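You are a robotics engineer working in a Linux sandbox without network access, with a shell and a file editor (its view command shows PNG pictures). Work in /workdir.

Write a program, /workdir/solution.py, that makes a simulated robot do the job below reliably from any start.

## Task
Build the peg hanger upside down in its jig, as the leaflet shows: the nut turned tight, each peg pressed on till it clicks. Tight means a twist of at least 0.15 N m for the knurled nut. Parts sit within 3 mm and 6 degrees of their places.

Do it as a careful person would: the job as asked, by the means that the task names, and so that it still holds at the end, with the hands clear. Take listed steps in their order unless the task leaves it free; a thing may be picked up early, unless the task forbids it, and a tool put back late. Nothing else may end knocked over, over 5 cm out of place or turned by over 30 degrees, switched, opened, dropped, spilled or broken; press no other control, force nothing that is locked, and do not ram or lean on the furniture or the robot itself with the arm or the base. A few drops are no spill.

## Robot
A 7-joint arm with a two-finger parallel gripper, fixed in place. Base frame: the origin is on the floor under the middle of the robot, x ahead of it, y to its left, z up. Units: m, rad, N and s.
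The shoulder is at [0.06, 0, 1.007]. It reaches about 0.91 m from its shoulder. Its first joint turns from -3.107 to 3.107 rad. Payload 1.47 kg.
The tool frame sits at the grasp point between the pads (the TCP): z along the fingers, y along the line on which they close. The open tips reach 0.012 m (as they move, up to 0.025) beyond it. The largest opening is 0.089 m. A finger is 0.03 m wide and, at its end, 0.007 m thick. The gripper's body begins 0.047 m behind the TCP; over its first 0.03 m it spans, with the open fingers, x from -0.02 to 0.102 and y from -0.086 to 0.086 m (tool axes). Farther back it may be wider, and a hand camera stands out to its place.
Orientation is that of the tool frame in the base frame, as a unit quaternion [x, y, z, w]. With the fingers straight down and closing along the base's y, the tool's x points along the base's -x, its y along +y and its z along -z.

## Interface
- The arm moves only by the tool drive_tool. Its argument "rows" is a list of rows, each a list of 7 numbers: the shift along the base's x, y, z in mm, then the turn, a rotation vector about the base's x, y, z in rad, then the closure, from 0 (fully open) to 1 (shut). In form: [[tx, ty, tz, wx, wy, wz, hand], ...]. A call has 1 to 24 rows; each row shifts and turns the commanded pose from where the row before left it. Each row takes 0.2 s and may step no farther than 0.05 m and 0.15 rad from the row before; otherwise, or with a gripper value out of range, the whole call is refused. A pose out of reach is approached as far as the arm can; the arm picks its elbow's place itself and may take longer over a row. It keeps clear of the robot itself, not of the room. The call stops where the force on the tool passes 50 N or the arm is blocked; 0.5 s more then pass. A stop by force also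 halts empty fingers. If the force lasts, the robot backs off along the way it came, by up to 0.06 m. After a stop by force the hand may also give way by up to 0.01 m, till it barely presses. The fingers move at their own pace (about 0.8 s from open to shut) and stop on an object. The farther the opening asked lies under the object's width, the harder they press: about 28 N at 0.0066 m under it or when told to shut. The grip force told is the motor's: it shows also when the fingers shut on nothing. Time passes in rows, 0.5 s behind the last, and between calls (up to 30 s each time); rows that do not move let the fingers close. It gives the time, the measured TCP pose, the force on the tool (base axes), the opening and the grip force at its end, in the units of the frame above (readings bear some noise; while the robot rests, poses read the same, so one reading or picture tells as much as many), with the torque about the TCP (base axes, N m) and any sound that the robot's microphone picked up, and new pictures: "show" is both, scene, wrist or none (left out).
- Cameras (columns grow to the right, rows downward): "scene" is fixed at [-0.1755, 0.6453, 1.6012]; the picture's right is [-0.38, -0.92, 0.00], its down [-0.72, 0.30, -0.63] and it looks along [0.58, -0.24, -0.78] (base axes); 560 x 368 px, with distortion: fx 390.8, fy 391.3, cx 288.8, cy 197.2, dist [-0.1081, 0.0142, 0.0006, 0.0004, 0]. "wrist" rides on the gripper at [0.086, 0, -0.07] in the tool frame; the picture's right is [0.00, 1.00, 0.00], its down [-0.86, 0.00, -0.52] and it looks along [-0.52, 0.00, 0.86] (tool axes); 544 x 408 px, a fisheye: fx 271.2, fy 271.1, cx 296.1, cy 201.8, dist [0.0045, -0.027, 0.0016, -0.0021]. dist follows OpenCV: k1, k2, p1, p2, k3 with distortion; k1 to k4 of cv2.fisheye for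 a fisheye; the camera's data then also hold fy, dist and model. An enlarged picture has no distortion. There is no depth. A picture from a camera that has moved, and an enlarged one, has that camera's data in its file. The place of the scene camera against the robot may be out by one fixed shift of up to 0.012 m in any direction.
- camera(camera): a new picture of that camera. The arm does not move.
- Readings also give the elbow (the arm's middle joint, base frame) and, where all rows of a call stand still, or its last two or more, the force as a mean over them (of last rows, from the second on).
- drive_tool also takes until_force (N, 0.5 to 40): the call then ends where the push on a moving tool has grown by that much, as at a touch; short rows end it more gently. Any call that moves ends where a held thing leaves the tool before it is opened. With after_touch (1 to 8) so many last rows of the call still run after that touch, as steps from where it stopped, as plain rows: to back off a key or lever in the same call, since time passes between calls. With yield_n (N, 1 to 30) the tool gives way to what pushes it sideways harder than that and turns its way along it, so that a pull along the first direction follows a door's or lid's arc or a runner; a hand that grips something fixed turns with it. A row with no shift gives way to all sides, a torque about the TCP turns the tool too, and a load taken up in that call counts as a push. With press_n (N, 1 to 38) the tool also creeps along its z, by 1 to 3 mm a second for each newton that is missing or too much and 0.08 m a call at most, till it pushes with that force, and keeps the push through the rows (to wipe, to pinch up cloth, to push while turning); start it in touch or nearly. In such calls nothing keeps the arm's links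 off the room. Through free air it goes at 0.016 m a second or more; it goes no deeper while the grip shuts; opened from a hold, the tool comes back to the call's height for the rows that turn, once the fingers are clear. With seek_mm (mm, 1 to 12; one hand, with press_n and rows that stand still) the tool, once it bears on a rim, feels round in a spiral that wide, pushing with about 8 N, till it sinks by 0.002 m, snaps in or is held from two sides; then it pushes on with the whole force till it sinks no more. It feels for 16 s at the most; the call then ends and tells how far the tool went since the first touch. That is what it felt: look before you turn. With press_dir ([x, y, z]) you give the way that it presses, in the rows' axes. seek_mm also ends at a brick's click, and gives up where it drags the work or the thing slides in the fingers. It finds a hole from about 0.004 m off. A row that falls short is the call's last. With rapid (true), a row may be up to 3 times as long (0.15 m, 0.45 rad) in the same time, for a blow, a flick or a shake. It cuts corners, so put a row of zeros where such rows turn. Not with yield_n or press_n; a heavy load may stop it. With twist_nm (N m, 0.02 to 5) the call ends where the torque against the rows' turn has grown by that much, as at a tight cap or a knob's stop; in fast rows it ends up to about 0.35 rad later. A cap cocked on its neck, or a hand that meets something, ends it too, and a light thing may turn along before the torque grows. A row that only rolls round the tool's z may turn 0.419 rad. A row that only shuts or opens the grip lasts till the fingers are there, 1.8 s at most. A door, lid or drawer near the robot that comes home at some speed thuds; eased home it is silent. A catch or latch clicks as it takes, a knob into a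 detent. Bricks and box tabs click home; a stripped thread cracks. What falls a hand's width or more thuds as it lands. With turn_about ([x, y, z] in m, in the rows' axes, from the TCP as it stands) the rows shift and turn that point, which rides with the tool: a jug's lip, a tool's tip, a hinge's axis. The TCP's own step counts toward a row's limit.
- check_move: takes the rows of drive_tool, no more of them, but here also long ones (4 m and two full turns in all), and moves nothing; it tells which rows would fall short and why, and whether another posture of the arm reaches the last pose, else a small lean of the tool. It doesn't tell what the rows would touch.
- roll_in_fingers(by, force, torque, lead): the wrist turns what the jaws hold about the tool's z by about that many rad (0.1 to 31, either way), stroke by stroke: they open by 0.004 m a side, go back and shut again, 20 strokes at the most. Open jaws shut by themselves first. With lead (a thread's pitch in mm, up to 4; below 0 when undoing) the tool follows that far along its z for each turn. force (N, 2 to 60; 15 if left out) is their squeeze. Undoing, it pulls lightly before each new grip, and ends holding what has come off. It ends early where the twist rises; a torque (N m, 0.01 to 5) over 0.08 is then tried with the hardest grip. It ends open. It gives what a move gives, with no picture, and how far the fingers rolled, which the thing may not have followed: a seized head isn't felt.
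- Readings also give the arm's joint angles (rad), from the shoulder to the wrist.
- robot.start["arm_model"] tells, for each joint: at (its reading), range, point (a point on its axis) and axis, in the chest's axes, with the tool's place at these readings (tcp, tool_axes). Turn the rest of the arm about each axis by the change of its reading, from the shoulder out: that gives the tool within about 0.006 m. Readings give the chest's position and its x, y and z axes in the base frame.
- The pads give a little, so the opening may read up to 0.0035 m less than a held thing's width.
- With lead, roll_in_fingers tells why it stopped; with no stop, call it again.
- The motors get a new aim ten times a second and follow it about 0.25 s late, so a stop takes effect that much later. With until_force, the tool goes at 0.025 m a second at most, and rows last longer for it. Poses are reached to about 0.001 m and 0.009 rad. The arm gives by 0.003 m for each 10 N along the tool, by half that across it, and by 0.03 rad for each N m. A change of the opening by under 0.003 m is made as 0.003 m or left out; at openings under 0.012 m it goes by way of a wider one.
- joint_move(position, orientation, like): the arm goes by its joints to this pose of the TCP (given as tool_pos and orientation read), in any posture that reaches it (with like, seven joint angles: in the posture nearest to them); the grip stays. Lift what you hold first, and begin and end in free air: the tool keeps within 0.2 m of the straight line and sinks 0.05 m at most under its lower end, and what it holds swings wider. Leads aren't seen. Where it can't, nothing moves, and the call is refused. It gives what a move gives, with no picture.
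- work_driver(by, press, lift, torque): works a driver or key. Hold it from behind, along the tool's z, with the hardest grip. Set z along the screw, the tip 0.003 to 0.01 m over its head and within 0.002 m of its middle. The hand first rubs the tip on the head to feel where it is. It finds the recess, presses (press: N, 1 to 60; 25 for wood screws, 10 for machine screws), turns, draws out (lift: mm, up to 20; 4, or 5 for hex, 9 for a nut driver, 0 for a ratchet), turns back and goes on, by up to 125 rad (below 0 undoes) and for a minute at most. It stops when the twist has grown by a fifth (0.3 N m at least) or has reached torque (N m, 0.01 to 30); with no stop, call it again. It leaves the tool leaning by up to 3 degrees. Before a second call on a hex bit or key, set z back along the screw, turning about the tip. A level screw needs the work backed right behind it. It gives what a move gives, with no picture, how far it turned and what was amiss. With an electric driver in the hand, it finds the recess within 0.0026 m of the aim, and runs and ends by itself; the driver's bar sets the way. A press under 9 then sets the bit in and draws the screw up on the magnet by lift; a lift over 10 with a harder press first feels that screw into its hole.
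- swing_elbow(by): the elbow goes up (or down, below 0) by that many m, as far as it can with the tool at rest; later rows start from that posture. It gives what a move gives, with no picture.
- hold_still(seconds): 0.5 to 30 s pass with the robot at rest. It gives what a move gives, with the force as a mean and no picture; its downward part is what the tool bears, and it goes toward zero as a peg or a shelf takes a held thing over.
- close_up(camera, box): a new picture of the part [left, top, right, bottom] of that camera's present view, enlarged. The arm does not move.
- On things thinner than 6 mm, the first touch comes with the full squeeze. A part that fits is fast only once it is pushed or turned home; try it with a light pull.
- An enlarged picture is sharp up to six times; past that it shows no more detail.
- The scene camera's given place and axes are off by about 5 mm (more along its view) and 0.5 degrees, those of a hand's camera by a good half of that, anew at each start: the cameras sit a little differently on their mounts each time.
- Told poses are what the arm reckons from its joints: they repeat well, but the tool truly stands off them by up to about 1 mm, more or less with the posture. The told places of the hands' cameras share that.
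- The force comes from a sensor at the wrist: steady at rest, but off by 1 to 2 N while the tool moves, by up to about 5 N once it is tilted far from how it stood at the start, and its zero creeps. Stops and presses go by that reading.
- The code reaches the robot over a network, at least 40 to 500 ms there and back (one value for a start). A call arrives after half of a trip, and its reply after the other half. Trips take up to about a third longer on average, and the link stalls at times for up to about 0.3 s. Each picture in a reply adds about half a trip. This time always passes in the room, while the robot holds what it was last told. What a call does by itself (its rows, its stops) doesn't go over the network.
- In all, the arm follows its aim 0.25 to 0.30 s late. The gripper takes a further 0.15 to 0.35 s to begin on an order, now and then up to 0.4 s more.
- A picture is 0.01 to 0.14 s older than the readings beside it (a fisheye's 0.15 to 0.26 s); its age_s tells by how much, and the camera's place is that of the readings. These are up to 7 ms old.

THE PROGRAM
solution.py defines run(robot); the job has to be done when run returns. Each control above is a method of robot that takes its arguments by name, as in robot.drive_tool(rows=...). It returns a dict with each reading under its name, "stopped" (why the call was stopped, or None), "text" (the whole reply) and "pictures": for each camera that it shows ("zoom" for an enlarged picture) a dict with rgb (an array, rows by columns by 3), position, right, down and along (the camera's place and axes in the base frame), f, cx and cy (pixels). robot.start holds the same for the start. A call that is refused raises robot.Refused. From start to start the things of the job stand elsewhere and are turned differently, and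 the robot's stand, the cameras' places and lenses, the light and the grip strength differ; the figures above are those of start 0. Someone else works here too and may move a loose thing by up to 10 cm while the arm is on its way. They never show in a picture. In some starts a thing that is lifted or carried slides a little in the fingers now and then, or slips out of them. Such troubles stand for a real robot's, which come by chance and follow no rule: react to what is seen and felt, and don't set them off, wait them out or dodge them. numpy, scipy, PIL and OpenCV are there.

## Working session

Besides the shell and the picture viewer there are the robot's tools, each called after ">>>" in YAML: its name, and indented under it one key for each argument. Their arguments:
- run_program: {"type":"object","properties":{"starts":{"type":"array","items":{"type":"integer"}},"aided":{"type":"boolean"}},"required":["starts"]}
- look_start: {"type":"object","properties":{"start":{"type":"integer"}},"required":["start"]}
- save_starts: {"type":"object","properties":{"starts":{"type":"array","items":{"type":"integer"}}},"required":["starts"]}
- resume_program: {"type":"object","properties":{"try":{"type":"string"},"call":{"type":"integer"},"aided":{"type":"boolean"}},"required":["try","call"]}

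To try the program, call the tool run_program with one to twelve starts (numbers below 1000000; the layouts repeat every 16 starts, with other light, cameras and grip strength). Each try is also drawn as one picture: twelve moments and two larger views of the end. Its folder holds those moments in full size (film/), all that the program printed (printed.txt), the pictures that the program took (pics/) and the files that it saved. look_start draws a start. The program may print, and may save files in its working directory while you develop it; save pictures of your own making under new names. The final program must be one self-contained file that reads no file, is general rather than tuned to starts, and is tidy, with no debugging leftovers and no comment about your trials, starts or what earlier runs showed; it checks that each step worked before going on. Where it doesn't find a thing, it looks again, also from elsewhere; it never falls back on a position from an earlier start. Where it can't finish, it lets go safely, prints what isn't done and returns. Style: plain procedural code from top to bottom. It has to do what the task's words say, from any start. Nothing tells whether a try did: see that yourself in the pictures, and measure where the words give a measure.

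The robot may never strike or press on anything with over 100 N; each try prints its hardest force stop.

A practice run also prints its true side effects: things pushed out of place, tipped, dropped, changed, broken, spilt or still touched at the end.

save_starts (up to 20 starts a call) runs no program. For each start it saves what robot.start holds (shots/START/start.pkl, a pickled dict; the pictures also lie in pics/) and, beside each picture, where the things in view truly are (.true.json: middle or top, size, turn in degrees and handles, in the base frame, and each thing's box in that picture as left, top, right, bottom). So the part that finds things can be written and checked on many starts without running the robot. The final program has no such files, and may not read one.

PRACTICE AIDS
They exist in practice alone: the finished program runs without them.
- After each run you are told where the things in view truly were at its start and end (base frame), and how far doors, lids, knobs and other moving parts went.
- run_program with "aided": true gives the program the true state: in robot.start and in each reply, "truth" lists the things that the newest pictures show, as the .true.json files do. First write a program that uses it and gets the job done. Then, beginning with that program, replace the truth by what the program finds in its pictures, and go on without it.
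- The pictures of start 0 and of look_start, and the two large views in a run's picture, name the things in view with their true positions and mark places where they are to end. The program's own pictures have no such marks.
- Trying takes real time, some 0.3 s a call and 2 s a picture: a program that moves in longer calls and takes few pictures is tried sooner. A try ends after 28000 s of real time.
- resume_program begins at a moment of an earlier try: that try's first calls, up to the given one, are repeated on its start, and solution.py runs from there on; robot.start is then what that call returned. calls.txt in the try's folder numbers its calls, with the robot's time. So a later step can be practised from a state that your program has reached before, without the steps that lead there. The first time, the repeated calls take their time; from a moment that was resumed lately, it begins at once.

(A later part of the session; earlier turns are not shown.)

```bash
cd /workdir && cat dev/p3_move.py
```

```text
# ---------------------------------------------------------------- moving

def note(reply):
    """Take in the readings of a reply."""
    S.tool = pose(1000 * np.array(reply['tool_pos']), Rotation.from_quat(reply['orientation']).as_rotvec())
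    S.opening = 1000 * reply['grip_width']
    S.roll = -reply['joint angles'][6]
    S.clicked |= bool(re.search('heard:.*(snap|click)', reply['text']))
    S.force = np.array(reply['ft_force'])
    S.reply = reply  #DBG
    dbg_reply(reply)  #DBG
    return reply['stopped']


def rows_between(start, goal, heading, step):
    """Rows from one hand pose to another, the way round that the last joint allows."""
    lean, (new_heading, new_lean) = hand_angles(start)[1], hand_angles(goal)
    turn = wrap(new_heading - heading)
    twist = heading + turn - bearing(goal[:3, 3])
    if abs(twist) > np.pi + (0.3 if abs(turn) < 0.4 else 0):
        turn -= np.sign(twist) * 2 * np.pi
    shift = goal[:3, 3] - start[:3, 3]
    count = int(max(norm(shift) / step, np.hypot(turn, norm(new_lean - lean)) / 0.14)) + 1
    path = [hand_pose((0, 0, 0), heading + s * turn, lean + s * (new_lean - lean))[:3, :3]
            for s in np.linspace(0, 1, count + 1)]
    rows = [[*shift / count, *Rotation.from_matrix(b @ a.T).as_rotvec()] for a, b in zip(path, path[1:])]
    return rows, heading + turn


def drive(rows, **how):
    """Run rows with the present grip. Gives the reason if they were stopped."""
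    for first in range(0, len(rows), 24):
        batch = [[float(v) for v in (*row, S.closure)] for row in rows[first:first + 24]]
        stopped = note(S.robot.drive_tool(rows=batch, **how))
        if S.held is not None and (S.opening < 3 or 'left the tool' in str(stopped)):
            S.aim, S.doubt, S.held = S.tool, (S.tool @ S.held)[:3, 3], None
            raise Setback(f'the {S.kind} slipped out of the fingers')
        if stopped:
            return stopped
    return None


def move(*goals, step=45.0):
    """Drive the hand through poses in free air."""
    heading = bearing(S.aim[:3, 3]) + S.roll
    heading += wrap(hand_angles(S.aim)[0] - heading)
    rows = []
    for start, goal in zip((S.aim, *goals), goals):
        more, heading = rows_between(start, goal, heading, step)
        rows += more
    if norm(rows[-1][:3]) > 4 or norm(rows[-1][3:]) > 0.02:
        rows.append(REST)
    stopped = drive(rows)
    miss = S.tool[:3, 3] - goals[-1][:3, 3]
    S.aim = S.tool if stopped or norm(miss) > 2.5 else pose(0.25 * miss) @ goals[-1]
    if norm(miss) > 2.5: dbg('   MISS', miss, stopped)  #DBG
    if stopped or norm(miss) > 8:
        raise Setback(f'the arm did not get there ({stopped})')


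def feel(shift, force, step):
    """Shift the hand until it meets a force. Gives whether it did."""
    shift = np.asarray(shift, float)
    count = min(24, int(norm(shift) / step) + 1)
    stopped = drive([[*shift / count, 0, 0, 0]] * count, until_force=force)
    if stopped:
        shift = shift * (shift @ (S.tool - S.aim)[:3, 3]) / (shift @ shift)
    S.aim = S.tool if stopped and 'measured' in stopped else pose(shift) @ S.aim
    return bool(stopped)


def nudge(shift):
    """Shift the hand's aim a little, whatever is in the way."""
    S.aim = S.tool if drive([[*shift, 0, 0, 0]]) else pose(shift) @ S.aim


def seek(force):
    """Feel round on a rim until the held part drops in."""
    drive([REST] * 3, press_n=force, seek_mm=3)
    S.aim = S.tool
    dbg('   SEEK', S.reply['text'].split('chest axes')[1][50:])  #DBG


def set_opening(opening):
    S.closure = float(np.clip(1 - opening / FULL_OPENING, 0, 1))
    drive([REST])


def overhead(hand):
    """A hand pose, raised if need be until the hand and its load pass over everything on the board."""
    hang = TIP + 3
    if S.held is not None:
        hang = max(hang, apply(S.held, S.kit[S.kind].points)[:, 2].max())
    return pulled_in(raised(hand, max(0, S.skyline + hang + 16 - hand[2, 3])))


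def travel(goal, opening=None):
    """Go up, across, and down to the goal."""
    if opening is not None:
        S.closure = 1 - opening / FULL_OPENING
    move(*[overhead(T) for T in (S.aim, goal) if overhead(T)[2, 3] > T[2, 3] + 1], goal)


def line_up(goal):
    """Go to a pose and trim it until the held part stands plumb over its place."""
    trim = np.zeros(3)
    for _ in range(3):
        move(pose(trim) @ goal)
        miss = ((goal - S.tool) @ S.held)[:3, 3] * (1, 1, 0)
        dbg('   line_up miss', miss)  #DBG
        if norm(miss) < 0.6:
            break
        trim += 0.55 * miss


def let_go(rise):
    """Open a little and draw the fingers off what they held."""
    S.held = None
    set_opening(S.opening + 14)
    move(S.aim @ pose((0, 0, -rise)), step=15)


def pulled_in(hand):
    """A hand pose, brought nearer to the robot if it is out of reach."""
    for _ in range(60):
        if not within_reach(hand):
            hand = pose(-5 * along(bearing(hand[:3, 3]))) @ hand
    return hand
```

```bash
cd /workdir && cat dev/p4_job.py
```

```text
# ---------------------------------------------------------------- finding the jig and the parts

def flange_in(view, guess):
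    """Where the hook's flange lies, by the place and size of its white spot."""
    mask = (colour_mask(view, 'grey') > 0.5).astype(np.uint8)
    _, labels, stats, centres = cv2.connectedComponentsWithStats(mask)
    for T in sorted(candidates(view, 'hook', patch(guess[:3, 3], 130)), key=lambda T: norm((T - guess)[:3, 3])):
        u, v = pixels(view, T[:3, 3]).astype(int)
        spot = labels[np.clip(v, 0, len(labels) - 1), np.clip(u, 0, len(labels[0]) - 1)]
        ray = np.r_[(centres[spot] - view.centre) / view.f, 1]
        depth = 20.5 * view.f * np.sqrt(np.pi * abs(view.camera[2, :3] @ ray) / stats[spot, cv2.CC_STAT_AREA])
        place = apply(view.camera, depth * ray)
        if spot and abs(place[2] - guess[2, 3]) < 90:
            return level(place, yaw_of(guess))
    raise Setback('the hook is not to be seen')


def solve_mount(sightings):
    """The hook's pose and the wrist camera's true seat that best explain all sightings of the hook."""
    def unpack(x):
        return S.hook @ level(x[:3], x[3] / 100), pose(LENS + x[4:7], x[7:] / 100) @ pose(-LENS)

    def misfit(x):
        hook, mount = unpack(x)
        parts = [w * (apply(inv(view.tool @ mount @ view.told) @ hook, points) * planes).sum(1)
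                 for view, points, planes, w in sightings]
        return np.concatenate(parts + [x[4:7] / 30, x[7:] / 5])

    S.hook, S.mount = unpack(least_squares(misfit, np.zeros(10), loss='soft_l1', f_scale=0.3).x)


def find_jig():
    """Find the hook in its jig, and calibrate the wrist camera on it from several sides."""
    S.mount = np.eye(4)
    start = S.robot.camera(camera='scene') if S.tries else S.robot.start
    guess = raised(board_in_scene(start['pictures']['scene']), FLANGE_HEIGHT)
    out = bearing(guess[:3, 3])
    S.skyline = guess[2, 3] + 120
    travel(hand_pose(guess[:3, 3] + (0, 0, 230) - 50 * along(out), out + wrap(0.8 * S.tries, 3)), FULL_OPENING)
    S.hook = flange_in(photograph(guess[:3, 3], 150), guess)
    dbg('first hook', S.hook[:3, 3])  #DBG
    note(S.robot.swing_elbow(by=0.3))
    model, sightings = S.kit['hook'], []
    for twist, pitch, back, height in ((-0.6, 0, 60, 130), (-2.2, 0, 0, 100), (-0.8, 0.35, 0, 95),
                                       (0.6, -0.35, 30, 100), (2.0, 0, 40, 95)):
        heading = out + twist
        place = S.hook[:3, 3] + (0, 0, height) - back * along(heading)
        move(hand_pose(place, heading, pitch * along(heading + np.pi / 2)))
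        view = photograph(apply(S.hook, (0, 0, 15)), 48)
        T = S.hook
        if not sightings:
            spots = candidates(view, 'hook', patch(T[:3, 3], 30))
            T = level(spots[0][:3, 3], yaw_of(T)) if spots else T
        T, _ = snap(view, model, T, (), (8, 8, 0 if sightings else 8, 0, 0, 0), T)
        T, share = fit(view, 'hook', T, (5, 5, 10, 0.01, 0.01, 0.05), search=(2, 2, 3, 0, 0, 0))
        if share > 0.5:
            points, way = outline(view, model, T, ())
            planes, _, clear = match_edges(view, T, points, way, 0.6)
            sightings.append((view, points, planes, np.sqrt(clear * 30 / len(points))))
            solve_mount(sightings)
        elif not sightings:
            break
        dbg('hook', share, S.hook[:3, 3], np.degrees(yaw_of(S.hook)), 'mount', apply(S.mount, LENS) - LENS, Rotation.from_matrix(S.mount[:3, :3]).as_rotvec() * 100)  #DBG
    if len(sightings) < 4:
        raise Setback('the hook could not be measured')
    S.built = [('hook', S.hook)]
    S.skyline = S.hook[2, 3] + STEM_TOP + 8
    S.board = raised(S.hook, -FLANGE_HEIGHT)
    if S.board[:3, 1] @ along(out) < 0:
        S.board = S.board @ level((0, 0, 0), np.pi)         # y points to the leaflet


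def survey(place, twist=0.0, kinds=PARTS):
    """Look down on the board round a place and bring the list of loose parts there up to date."""
    centre = np.r_[place[:2], S.board[2, 3]]
    out = bearing(centre)
    heading = out + wrap(yaw_of(S.board) + twist - out, np.pi)
    move(overhead(S.aim))
    travel(pulled_in(hand_pose(centre + (0, 0, 240) - 25 * along(heading), heading)), FULL_OPENING)
    view = photograph(centre, 185)
    for kind, known in S.loose.items():
        found = detect(view, kind, centre, 170) if kind in kinds else []
        seen = [middle_of(kind, T) for T in found]
        S.loose[kind] = found + [T for T in known if not is_near(middle_of(kind, T), [centre], 130)
                                 and not is_near(middle_of(kind, T), seen, 15)]
        if found: dbg('survey', kind, len(found), [(*np.round(middle_of(kind, T)[:2]).tolist(), round(np.degrees(yaw_of(T)))) for T in found])  #DBG
    S.doubt = None


def is_near(place, others, distance):
    """How many of some places lie within a distance of this one."""
    return sum(norm((place - other)[:2]) < distance for other in others)


def survey_board():
    for end in sorted(apply(S.board, [(-260, 0, 0), (260, 0, 0)]), key=lambda end: norm(end - S.tool[:3, 3])):
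        survey(end)
    S.dowels = [T[:3, 3] for T in S.loose['peg']]


def find_loose(kind):
    """The form and pose of the loose part of a kind that is the easiest to take. Search if none is known."""
    forms = (kind, *FALLEN) if kind == 'peg' else (kind,)

    def known():
        return [(form, T) for form in forms for T in S.loose[form]]

    def misses(form, T):
        return is_near(middle_of(form, T), S.misses[form], 15)

    def effort(part):
        cramped = max(0, 2 - plan_grip(*part)[1])
        return 1000 * misses(*part) + 500 * (part[0] != kind) + 100 * cramped + norm(middle_of(*part) - SHOULDER)

    if S.doubt is not None:
        survey(S.doubt)
    spots = [(260, 0), (-260, 0), (0, 0), (-420, -40), (-330, 150), (330, 150), (420, -40)]
    for twist, patience in ((0.0, 1 if kind == 'peg' else 2), (1.2, 4)):
        for u, v in spots:
            if not any(misses(*part) < patience for part in known()):
                survey(apply(S.board, (u, v, 0)), twist, PARTS + forms)
    if not known():
        raise GiveUp(f'no loose {kind} is to be found')
    return min(known(), key=effort)


# ---------------------------------------------------------------- picking up and putting down

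GRIPS = {   # where the fingertips go in the part's frame, its width there, and the opening to come with
    'hub': ((0, 0, 17.5), 26.0, 44.0),
    'arm': ((38, -8.5, 2.5), 9.0, 24.0),
    'disc': ((0, 0, 5.0), 35.0, 54.0),
    'nut': ((0, 0, 2.5), 32.5, 50.0),
    'peg': ((0, 0, 36.0), 12.0, 30.0),
    'peg on its face': ((50, 0, 2.0), 19.0, 33.0),
    'peg on its edge': ((50, 0, 2.5), 12.0, 28.0)}


def obstacles(but=None):
    """Points on the things that the hand must keep off."""
    ring = np.vstack([circle(r, FLANGE_HEIGHT + HUB_FLOOR, 72) for r in RING_RADII])
    leaflet = [(u, LEAFLET_FOOT + 0.5 * z, z)
               for u in np.linspace(-0.5, 0.5, 24) * LEAFLET_WIDTH for z in range(0, 240, 20)]
    things = S.built + [(kind, T) for kind in S.loose for T in S.loose[kind] if T is not but]
    return np.vstack([apply(S.board, ring), apply(S.board, leaflet)] + [circle(2.5, 8, 6) + at for at in S.dowels]
                     + [apply(T, S.kit[kind].points[::12]) for kind, T in things])


def clearance(hand, opening, points):
    """How near the hand comes to any of the points on its way down to a pose."""
    x, y, z = apply(inv(hand), points).T
    y, edge = np.abs(y), opening / 2
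    boxes = ((-15, 15, edge - 8, edge + 7, TIP), (-15, 15, 0, edge + 14, TIP - 11),
             (-20, 20, 0, edge + 28, TIP - 34), (-20, 102, 0, 86, -47))
    return np.min([np.maximum.reduce([x0 - x, x - x1, y0 - y, y - y1, z - z1]) for x0, x1, y0, y1, z1 in boxes])


def twist_cost(hand):
    """How far the last joint has to turn for a hand pose, and how near its ends that takes it."""
    roll = wrap(hand_angles(hand)[0] - bearing(hand[:3, 3]))
    return abs(roll - S.roll) + 0.7 * abs(roll)


def plan_grip(kind, T):
    """The hand pose to take a part with, and its room: clear of the neighbours, in reach, and upright."""
    tips, _, opening = GRIPS[kind]
    if kind == 'arm':
        chord = arm_line(tips[0] - 15) - arm_line(tips[0] + 15)
        headings = [yaw_of(T) + np.arctan2(chord[1], chord[0])]
    else:
        headings = yaw_of(T) + np.arange(0, 6.2, np.pi if 'peg' in kind else np.pi / 8)
    points, options = obstacles(T), []
    for heading, shift in product(headings, (0, 15, -13) if kind in FALLEN else (0,)):
        place = apply(T, np.add(tips, (shift, 0, 0)))
        axis = along(bearing(place) - np.pi / 2)
        if kind != 'arm':
            axis = along(heading + np.pi / 2) * np.sign(axis @ along(heading + np.pi / 2))
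        for lean in np.arange(0, 0.75, 0.03):
            hand = hand_pose(place + (0, 0, 15 * np.sin(lean)), heading, lean * axis) @ pose((0, 0, -TIP))
            if within_reach(hand):
                break
        room = clearance(hand, opening, points)
        options.append((twist_cost(hand) + 20 * lean + max(0, 8 - room) + 0.1 * abs(shift), hand, room))
    return min(options, key=lambda option: option[0])[1:]


def grasp(kind, T, hand=None):
    """Come down on a part from just above it and close the fingers on it."""
    tips, width, opening = GRIPS[kind]
    hand = plan_grip(kind, T)[0] if hand is None else hand
    dbg('   grip', kind, 'room', clearance(hand, opening, obstacles(T)), 'lean', norm(hand_angles(hand)[1]))  #DBG
    depth = S.kit[kind].points[:, 2].max() - tips[2] + 6
    above = max(depth + 12, 0.8 * (S.aim - hand)[2, 3])
    S.closure = 1 - opening / FULL_OPENING
    move(hand @ pose((0, 0, -above)), hand @ pose((0, 0, -depth)))
    if feel((hand - S.aim)[:3, 3], 5, 4.5):
        short = norm((S.tool - hand)[:3, 3])
        move(raised(S.aim, 1.5))
        if short > 7:
            raise Setback(f'the fingers met something on the way to the {kind}')
    set_opening(0)
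    dbg('   gripped', S.opening, S.reply['grasp_force'], S.force)  #DBG
    if not width - 5 < S.opening < width + 3:
        set_opening(opening)
        raise Setback(f'the fingers did not close on the {kind}')
    held = inv(S.tool) @ T
    pinch, roll = apply(held, tips), np.arctan2(held[1, 2], -held[2, 2])
    S.kind, S.held = kind, pose(pinch * (1, 0, 1), (-roll, 0, 0)) @ pose(-pinch) @ held    # the pads square it


def take(kind, old):
    """Look at a loose part from close by, and take it."""
    forms = tuple(FALLEN) if kind in FALLEN else (kind,)
    middle, opening = middle_of(kind, old), GRIPS[kind][2]
    for form in forms:
        S.loose[form] = [T for T in S.loose[form] if not is_near(middle_of(form, T), [middle], 12)]
        S.misses[form].append(middle)
    look = pulled_in(plan_grip(kind, old)[0] @ pose((-35, 0, -48)))
    if clearance(look, opening, obstacles()) < 5:
        look = raised(look, 35)
    S.doubt = middle
    travel(look, opening)
    view = photograph(middle, {'nut': 32, 'peg': 40, 'arm': 62}.get(kind, 54))
    near = [(S.kit[k], T) for k in PARTS for T in S.loose[k] if norm((T - old)[:3, 3]) < 80]
    T, share, kind = surest((*standing_fit(view, form, old, near), form) for form in forms)
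    dbg('   close look', kind, share, shows_colour(view, kind, T), change(old, T))  #DBG
    if share < 0.62 or shows_colour(view, kind, T) < 0.4:
        raise Setback(f'the {kind} is not where it was')
    grasp(kind, T)
    S.doubt = None
    for form in forms:
        S.misses[form].pop()


def free_place(kind, *holds):
    """The level pose on the board that leaves the most room for a part and for each hand that holds it."""
    frame = [(u, v) for u in np.linspace(-1, 1, 40) for v in (-1, 1)]
    frame = np.vstack([frame, np.fliplr(frame)]) * (np.array(BOARD_SIZE[:2]) / 2 + 40)
    beyond = [apply(S.board, np.c_[frame, np.full(len(frame), z)]) for z in (0, 40, 80)]    # things may stand there
    points, model = np.vstack([obstacles(), *beyond]), S.kit[kind]

    def merit(T):
        hands = [T @ inv(held) for held in holds]
        room = min(norm(apply(T, model.on[::2])[:, None, :2] - points[:, :2], axis=2).min(),
                   *(clearance(hand, 50, points) for hand in hands), 40)
        return room + sum(100 * within_reach(raised(hand, 20)) - 2 * twist_cost(hand) for hand in hands)

    spots = product((-290, -255, -220, 220, 255, 290), range(-80, 81, 40), np.arange(0, 6.2, np.pi / 8))
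    return max((S.board @ level((u, v, 0), yaw) @ pose(-model.middle * (1, 1, 0)) for u, v, yaw in spots), key=merit)


def put_aside(*next_holds):
    """Set the held part down on a free spot of the board. Gives its pose there."""
    T = free_place(S.kind, S.held, *next_holds)
    travel(raised(T @ inv(S.held), 20))
    feel((0, 0, -35), 4, 2)
    dbg('   put aside', S.kind, apply(inv(S.board), T[:3, 3]), change(T, S.tool @ S.held), 'hand', hand_angles(S.tool), S.reply['joint angles'])  #DBG
    S.doubt = middle_of(S.kind, T)
    let_go(48)
    return T


def stand_up():
    """Right the fallen peg in the fingers: lay it down, take it again aslant, and lean the other way."""
    form, lean = S.kind, 0.96
    corner = hand_pose(np.add(GRIPS[form][0], (-6, 0, 0)), np.pi, (0, lean, 0))
    slant = corner @ pose((15, 0, -TIP))
    T = put_aside(inv(slant))
    travel(T @ slant @ pose((0, 0, -45)), GRIPS[form][2])
    dbg('   slant', S.reply['joint angles'])  #DBG
    dbg_trouble()  #DBG
    grasp(form, T, T @ slant)
    dbg_trouble()  #DBG
    S.kind, S.held = 'peg', S.held @ FALLEN[form]


def pick(kind):
    """Have a part of a kind in the fingers, upright."""
    for _ in range(3):
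        if S.held is None:
            take(*find_loose(kind))
        if S.kind in FALLEN:
            stand_up()
        if kind != 'peg' or S.held[2, 2] < -0.92:
            return
        put_aside()
    raise Setback(f'the {kind} does not stay upright')


def measure_hold(view):
    """Measure how the part lies in the fingers: it may have sagged, or slid in some other way."""
    guess, pads = view.tool @ S.held, view.tool @ pose((0, 0, TIP - 8))
    T, share = surest(fit(view, S.kind, guess, (0.5, 0.5, 3, 0.01, 0.03, 0.02), (), search, pads)
                      for search in (None, (0, 0, 10, 0, 0, 0)))
    slid, slid_share = fit(view, S.kind, guess, (5, 0.5, 5, 0.01, 0.1, 0.05), (), (8, 0, 10, 0, 0.2, 0), pads)
    dbg('   hold', share, change(pads, T @ inv(guess) @ pads), 'slid', slid_share, change(pads, slid @ inv(guess) @ pads), 'opening', S.opening)  #DBG
    if slid_share > share + 0.05:
        T, share = slid, slid_share
    if share < 0.6:
        raise Setback(f'the {S.kind} cannot be made out in the fingers')
    S.held = inv(view.tool) @ squared_up(view, S.kind, T)


def change(a, b):  #DBG
    return offset(inv(a) @ b) * (1, 1, 1, 57.3, 57.3, 57.3)  #DBG


def hand_for(seat):
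    """The hand pose that puts the held part at a seat, or at one that is alike and suits the arm better."""
    hands = [seat @ level((0, 0, 0), yaw) @ inv(S.held) for yaw in np.arange(0, 6.2, S.kit[S.kind].period)]
    return min(hands, key=lambda hand: twist_cost(hand) - 10 * within_reach(hand @ pose((-35, 0, -25))))


def gap_to(seat):
    return (S.tool @ S.held - seat)[2, 3]


def built(*kinds):
    return [(S.kit[kind], T) for kind, T in S.built if kind in kinds]


def in_hand():
    return [(S.kit[S.kind], S.tool @ S.held)]


def set_down(seat, lead_in, force):
    """Lower the held part onto its seat, which it begins to meet `lead_in` mm above."""
    line_up(raised(hand_for(seat), lead_in + 2.5))
    feel((0, 0, -gap_to(seat) - 4), force, 1.5)
    dbg('   set_down gap', gap_to(seat), 'lateral', (S.tool @ S.held - seat)[:2, 3], 'force', S.force, S.reply['stopped'])  #DBG
    if gap_to(seat) > 2.5:
        seek(8)
        feel((0, 0, -max(gap_to(seat), 0) - 4), force, 1.5)
        dbg('   after seek gap', gap_to(seat), 'lateral', (S.tool @ S.held - seat)[:2, 3], 'force', S.force, S.reply['stopped'])  #DBG
    if gap_to(seat) > 2.5:
        move(raised(S.aim, lead_in + 8 - gap_to(seat)), step=5)
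        raise Setback(f'the {S.kind} did not go down')


def look_at(kind, seat):
    """Where a part that was just let go lies, at or near its seat."""
    for _ in range(2):
        view = photograph(apply(seat, S.kit[kind].middle * (0.7, 1, 1)), 55)
        T, share = surest(fit(view, kind, seat, (2, 2, 4, 0.05, 0.08, 0.1), built('hub', 'arm'), search)
                          for search in (None, (2, 2, 0, 0, 0, 0.12), (2, 2, 10, 0, 0.12, 0), (1, 1, 10, 0, 0, 0.2)))
        dbg('   placed', kind, share, change(seat, T))  #DBG
        if share > 0.6:
            return T
        move(raised(S.aim @ pose((-25, 0, 0)), 20))
    S.doubt = seat[:3, 3]
    raise Setback(f'the {kind} is not to be seen at its place')


def leave(seat, lead_in):
    """Let go of the part and see that it sits at its seat. If it does not, take it up again."""
    kind = S.kind
    let_go(32)
    T = look_at(kind, seat)
    ends = apply(T, S.kit[kind].on) - apply(seat, S.kit[kind].on)
    if np.abs(ends[:, 2]).max() > 3 or norm((T - seat)[:2, 3]) > 3:
        grasp(kind, T)
        move(raised(S.aim, lead_in + 8), step=5)
        raise Setback(f'the {kind} did not sit right')
    S.built.append((kind, T))
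    return T


# ---------------------------------------------------------------- the steps of the leaflet

def fit_hub():
    pick('hub')
    travel(raised(hand_for(S.hook), STEM_TOP + 14))
    measure_hold(photograph(apply(S.tool @ S.held, (0, 0, 10)), 50))
    set_down(S.hook, STEM_TOP, 7)
    T = leave(S.hook, STEM_TOP)
    S.hub = level((*T[:2, 3], S.hook[2, 3]), yaw_of(T))


def arm_seat(slot):
    """Slots are counted round the hub from the one that points most nearly at the robot."""
    first = round(wrap(bearing(S.hook[:3, 3]) + np.pi - yaw_of(S.hook)) / (np.pi / 4))
    return S.hub @ level((0, 0, HUB_FLOOR), (first + slot) * np.pi / 4) @ level((PIN_RADIUS, 0, 0), ARM_SWEEP)


def fit_arm(slot):
    pick('arm')
    travel(raised(hand_for(arm_seat(slot)), 25 + 3 * S.tries))
    view = photograph(apply(arm_seat(slot), (-10, 0, 15)), 50)
    measure_hold(view)
    hub, share = fit(view, 'hub', S.hub, (1, 1, 0.5, 0.002, 0.002, 0.05), built('arm') + in_hand(),
                     (2, 2, 0, 0, 0, 0.12))
    dbg('   hub', share, change(S.hub, hub))  #DBG
    if share < 0.6:
        raise Setback('the slot cannot be made out')
    S.hub = level((*hub[:2, 3], S.hook[2, 3]), yaw_of(hub))
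    set_down(arm_seat(slot), 12, 5)
    T = leave(arm_seat(slot), 12)
    S.arms[slot] = level((*T[:2, 3], S.hook[2, 3] + HUB_FLOOR), yaw_of(T))


def fit_disc():
    pick('disc')
    seat = raised(S.hub, HUB_FLOOR + ARM_HEIGHT)
    travel(raised(hand_for(seat), 42))
    measure_hold(photograph(apply(S.tool @ S.held, (0, 0, 5)), 50))
    set_down(seat, 17, 7)
    S.disc = leave(seat, 17)


def start_nut():
    """Set the nut on the stem's tip. Gives the seat that it is to be turned down to."""
    pick('nut')
    travel(raised(hand_for(S.hub), STEM_TOP + 14 + 3 * S.tries))
    view = photograph(apply(S.hub, (0, 0, STEM_TOP - 5)), 50)
    measure_hold(view)
    disc, share = fit(view, 'disc', S.disc, (1, 1, 0.3, 0.002, 0.002, 0.001), in_hand(), (2, 2, 0, 0, 0, 0))
    dbg('   disc', share, change(S.disc, disc), change(S.hook, disc))  #DBG
    tip = level((*(disc if share > 0.6 else S.hook)[:2, 3], S.hook[2, 3] + STEM_TOP))
    line_up(raised(hand_for(tip), 2.5))
    touched = feel((0, 0, -10), 5, 1)
    dbg('   nut touch', change(tip, S.tool @ S.held), S.force, touched)  #DBG
    if not touched:
        raise Setback('the nut did not meet the stem')
    return raised(tip, NUT_SEAT - STEM_TOP)


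def turn_nut(way):
    """Turn the nut on (1) or off (-1) until the turning stops. Gives the reason."""
    for _ in range(4):
        stopped = note(S.robot.roll_in_fingers(by=31 * way, force=20, torque=NUT_TORQUE if way > 0 else 0.5,
                                               lead=THREAD_PITCH * way))
        S.aim, S.closure = S.tool, 1 - GRIPS['nut'][2] / FULL_OPENING
        dbg('   rolled', S.reply['text'].split('chest axes')[1][50:], S.tool[:3, 3], S.roll)  #DBG
        if stopped:
            break
    return str(stopped)


def fit_nut():
    seat = start_nut()
    for _ in range(3):
        S.held = None
        tight = 'torque asked' in turn_nut(1)
        move(raised(S.aim, 35), step=15)
        T = look_at('nut', seat)
        if tight and (T - seat)[2, 3] < 3:
            S.built.append(('nut', T))
            return
        grasp('nut', T)
        if tight:                                           # it binds before it is down
            held, S.held = S.held, None
            turn_nut(-1)
            S.held, S.closure = held, 1.0
            feel((0, 0, 18), 10, 2)
            raise Setback('the nut went on askew')
    S.held = None
    set_opening(GRIPS['nut'][2])
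    raise GiveUp('the nut does not get tight')


def peg_seat(slot):
    return level(apply(S.arms[slot], (ARM_LENGTH, 0, ARM_HEIGHT)), yaw_of(S.arms[slot]) - ARM_SWEEP)


def press_on(seat, limit):
    """Press the held peg onto its stud step by step, giving way to side forces. Gives whether it is fast."""
    S.clicked, unloaded = False, S.force
    down = -2.5 * (BEND * along(bearing(seat[:3, 3])) + (0, 0, 1))
    feel((0, 0, -gap_to(seat) + 3), 3, 1.2)
    for _ in range(16):
        push = S.force - unloaded
        dbg('   press', change(seat, S.tool @ S.held)[:3], push, (S.aim - S.tool)[:3, 3], S.clicked, S.reply['torque'])  #DBG
        if push[2] > (6 if S.clicked else limit) or gap_to(seat) < -4:
            break
        nudge(down + 0.35 * push * (1, 1, 0))
    nudge((S.tool - S.aim)[:3, 3])
    dbg('   unloaded', change(seat, S.tool @ S.held)[:3], S.force - unloaded, (S.aim - S.tool)[:3, 3], S.clicked)  #DBG
    return S.clicked or (gap_to(seat) < 2.5 and feel((0, 0, 5), 4, 0.5))


def fit_peg(slot):
    pick('peg')
    travel(raised(hand_for(peg_seat(slot)), 23) @ pose((-24 - 5 * S.tries, 0, 0)))
    view = photograph(apply(S.tool @ S.held, (0, 0, 18)), 55)
    measure_hold(view)
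    arm, share = fit(view, 'arm', S.arms[slot], (1, 1, 0.7, 0.002, 0.002, 0.05), built('peg', 'disc') + in_hand(),
                     (3, 3, 0, 0, 0, 0.14), S.hub)
    dbg('   stud', share, change(S.arms[slot] @ pose((ARM_LENGTH, 0, 0)), arm @ pose((ARM_LENGTH, 0, 0))))  #DBG
    if share < 0.7:
        raise Setback('the stud cannot be made out')
    S.arms[slot] = level(arm[:3, 3], yaw_of(arm))
    seat = peg_seat(slot)
    line_up(raised(hand_for(seat), 12))
    if not press_on(seat, 38 if S.tries else 30):
        move(raised(S.aim, 16), step=4)
        raise Setback('the peg did not click')
    S.built.append(('peg', seat))
    S.skyline = seat[2, 3] + 72
    let_go(48)
    T, share = fit(photograph(apply(seat, (0, 0, 30)), 45), 'peg', seat, (1, 1, 3, 0.03, 0.03, 0.1), search=(2, 2, 6, 0, 0, 0))  #DBG
    dbg('   peg', share, change(seat, T))  #DBG


def attempt(name, step, *args):
    """Do a step. After a setback try again, now and then with a fresh grip."""
    count = len(S.built)
    for tries in range(7):
        S.tries = tries
        dbg('==', name, S.tries)  #DBG
        try:
            if tries in (3, 5) and S.held is not None:
                put_aside()
            step(*args)
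            return
        except (Setback, S.robot.Refused) as setback:
            print(f'{name}: {setback}')
            dbg('!!', name, setback)  #DBG
            dbg_trouble()  #DBG
        if len(S.built) > count:                            # the part was in place by then
            return
    raise GiveUp(f'{name} went wrong again and again')


def stand_clear():
    """Put down what is still held and lift the hand off the work."""
    try:
        if S.held is not None:
            put_aside()
        move(pulled_in(raised(S.aim, 60)))
    except (Setback, S.robot.Refused) as setback:
        print(f'standing clear: {setback}')


def run(robot):
    S.robot, S.kit = robot, make_kit()
    S.loose = {kind: [] for kind in GRIPS}                  # poses of the parts that lie about
    S.misses = {kind: [] for kind in GRIPS}                 # places where taking one went wrong
    S.built, S.dowels, S.arms = [], [], {}
    S.held = None                                           # the held part's pose in the tool's frame
    S.doubt = None                                          # a place where things may not be as listed
    S.closure, S.clicked = 0.0, False
    note(robot.start)
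    S.aim = S.tool
    S.lens = inv(S.tool) @ camera_pose(robot.start['pictures']['wrist'])
    steps = [('finding the jig', find_jig), ('finding the parts', survey_board), ('hub', fit_hub)]
    steps += [(f'arm {slot + 1}', fit_arm, slot) for slot in range(8)]
    steps += [('clamp disc', fit_disc), ('nut', fit_nut)]
    steps += [(f'peg {slot + 1}', fit_peg, slot) for slot in (4, 3, 5, 2, 6, 1, 7, 0)]        # the farthest first
    if SHORT: steps = dbg_steps(steps)  #DBG
    try:
        while steps:
            attempt(*steps[0])
            del steps[0]
        print('The hanger is built.')
    except GiveUp as reason:
        print(f'Stopped, as {reason}. Not done: {", ".join(step[0] for step in steps)}.')
    stand_clear()
```

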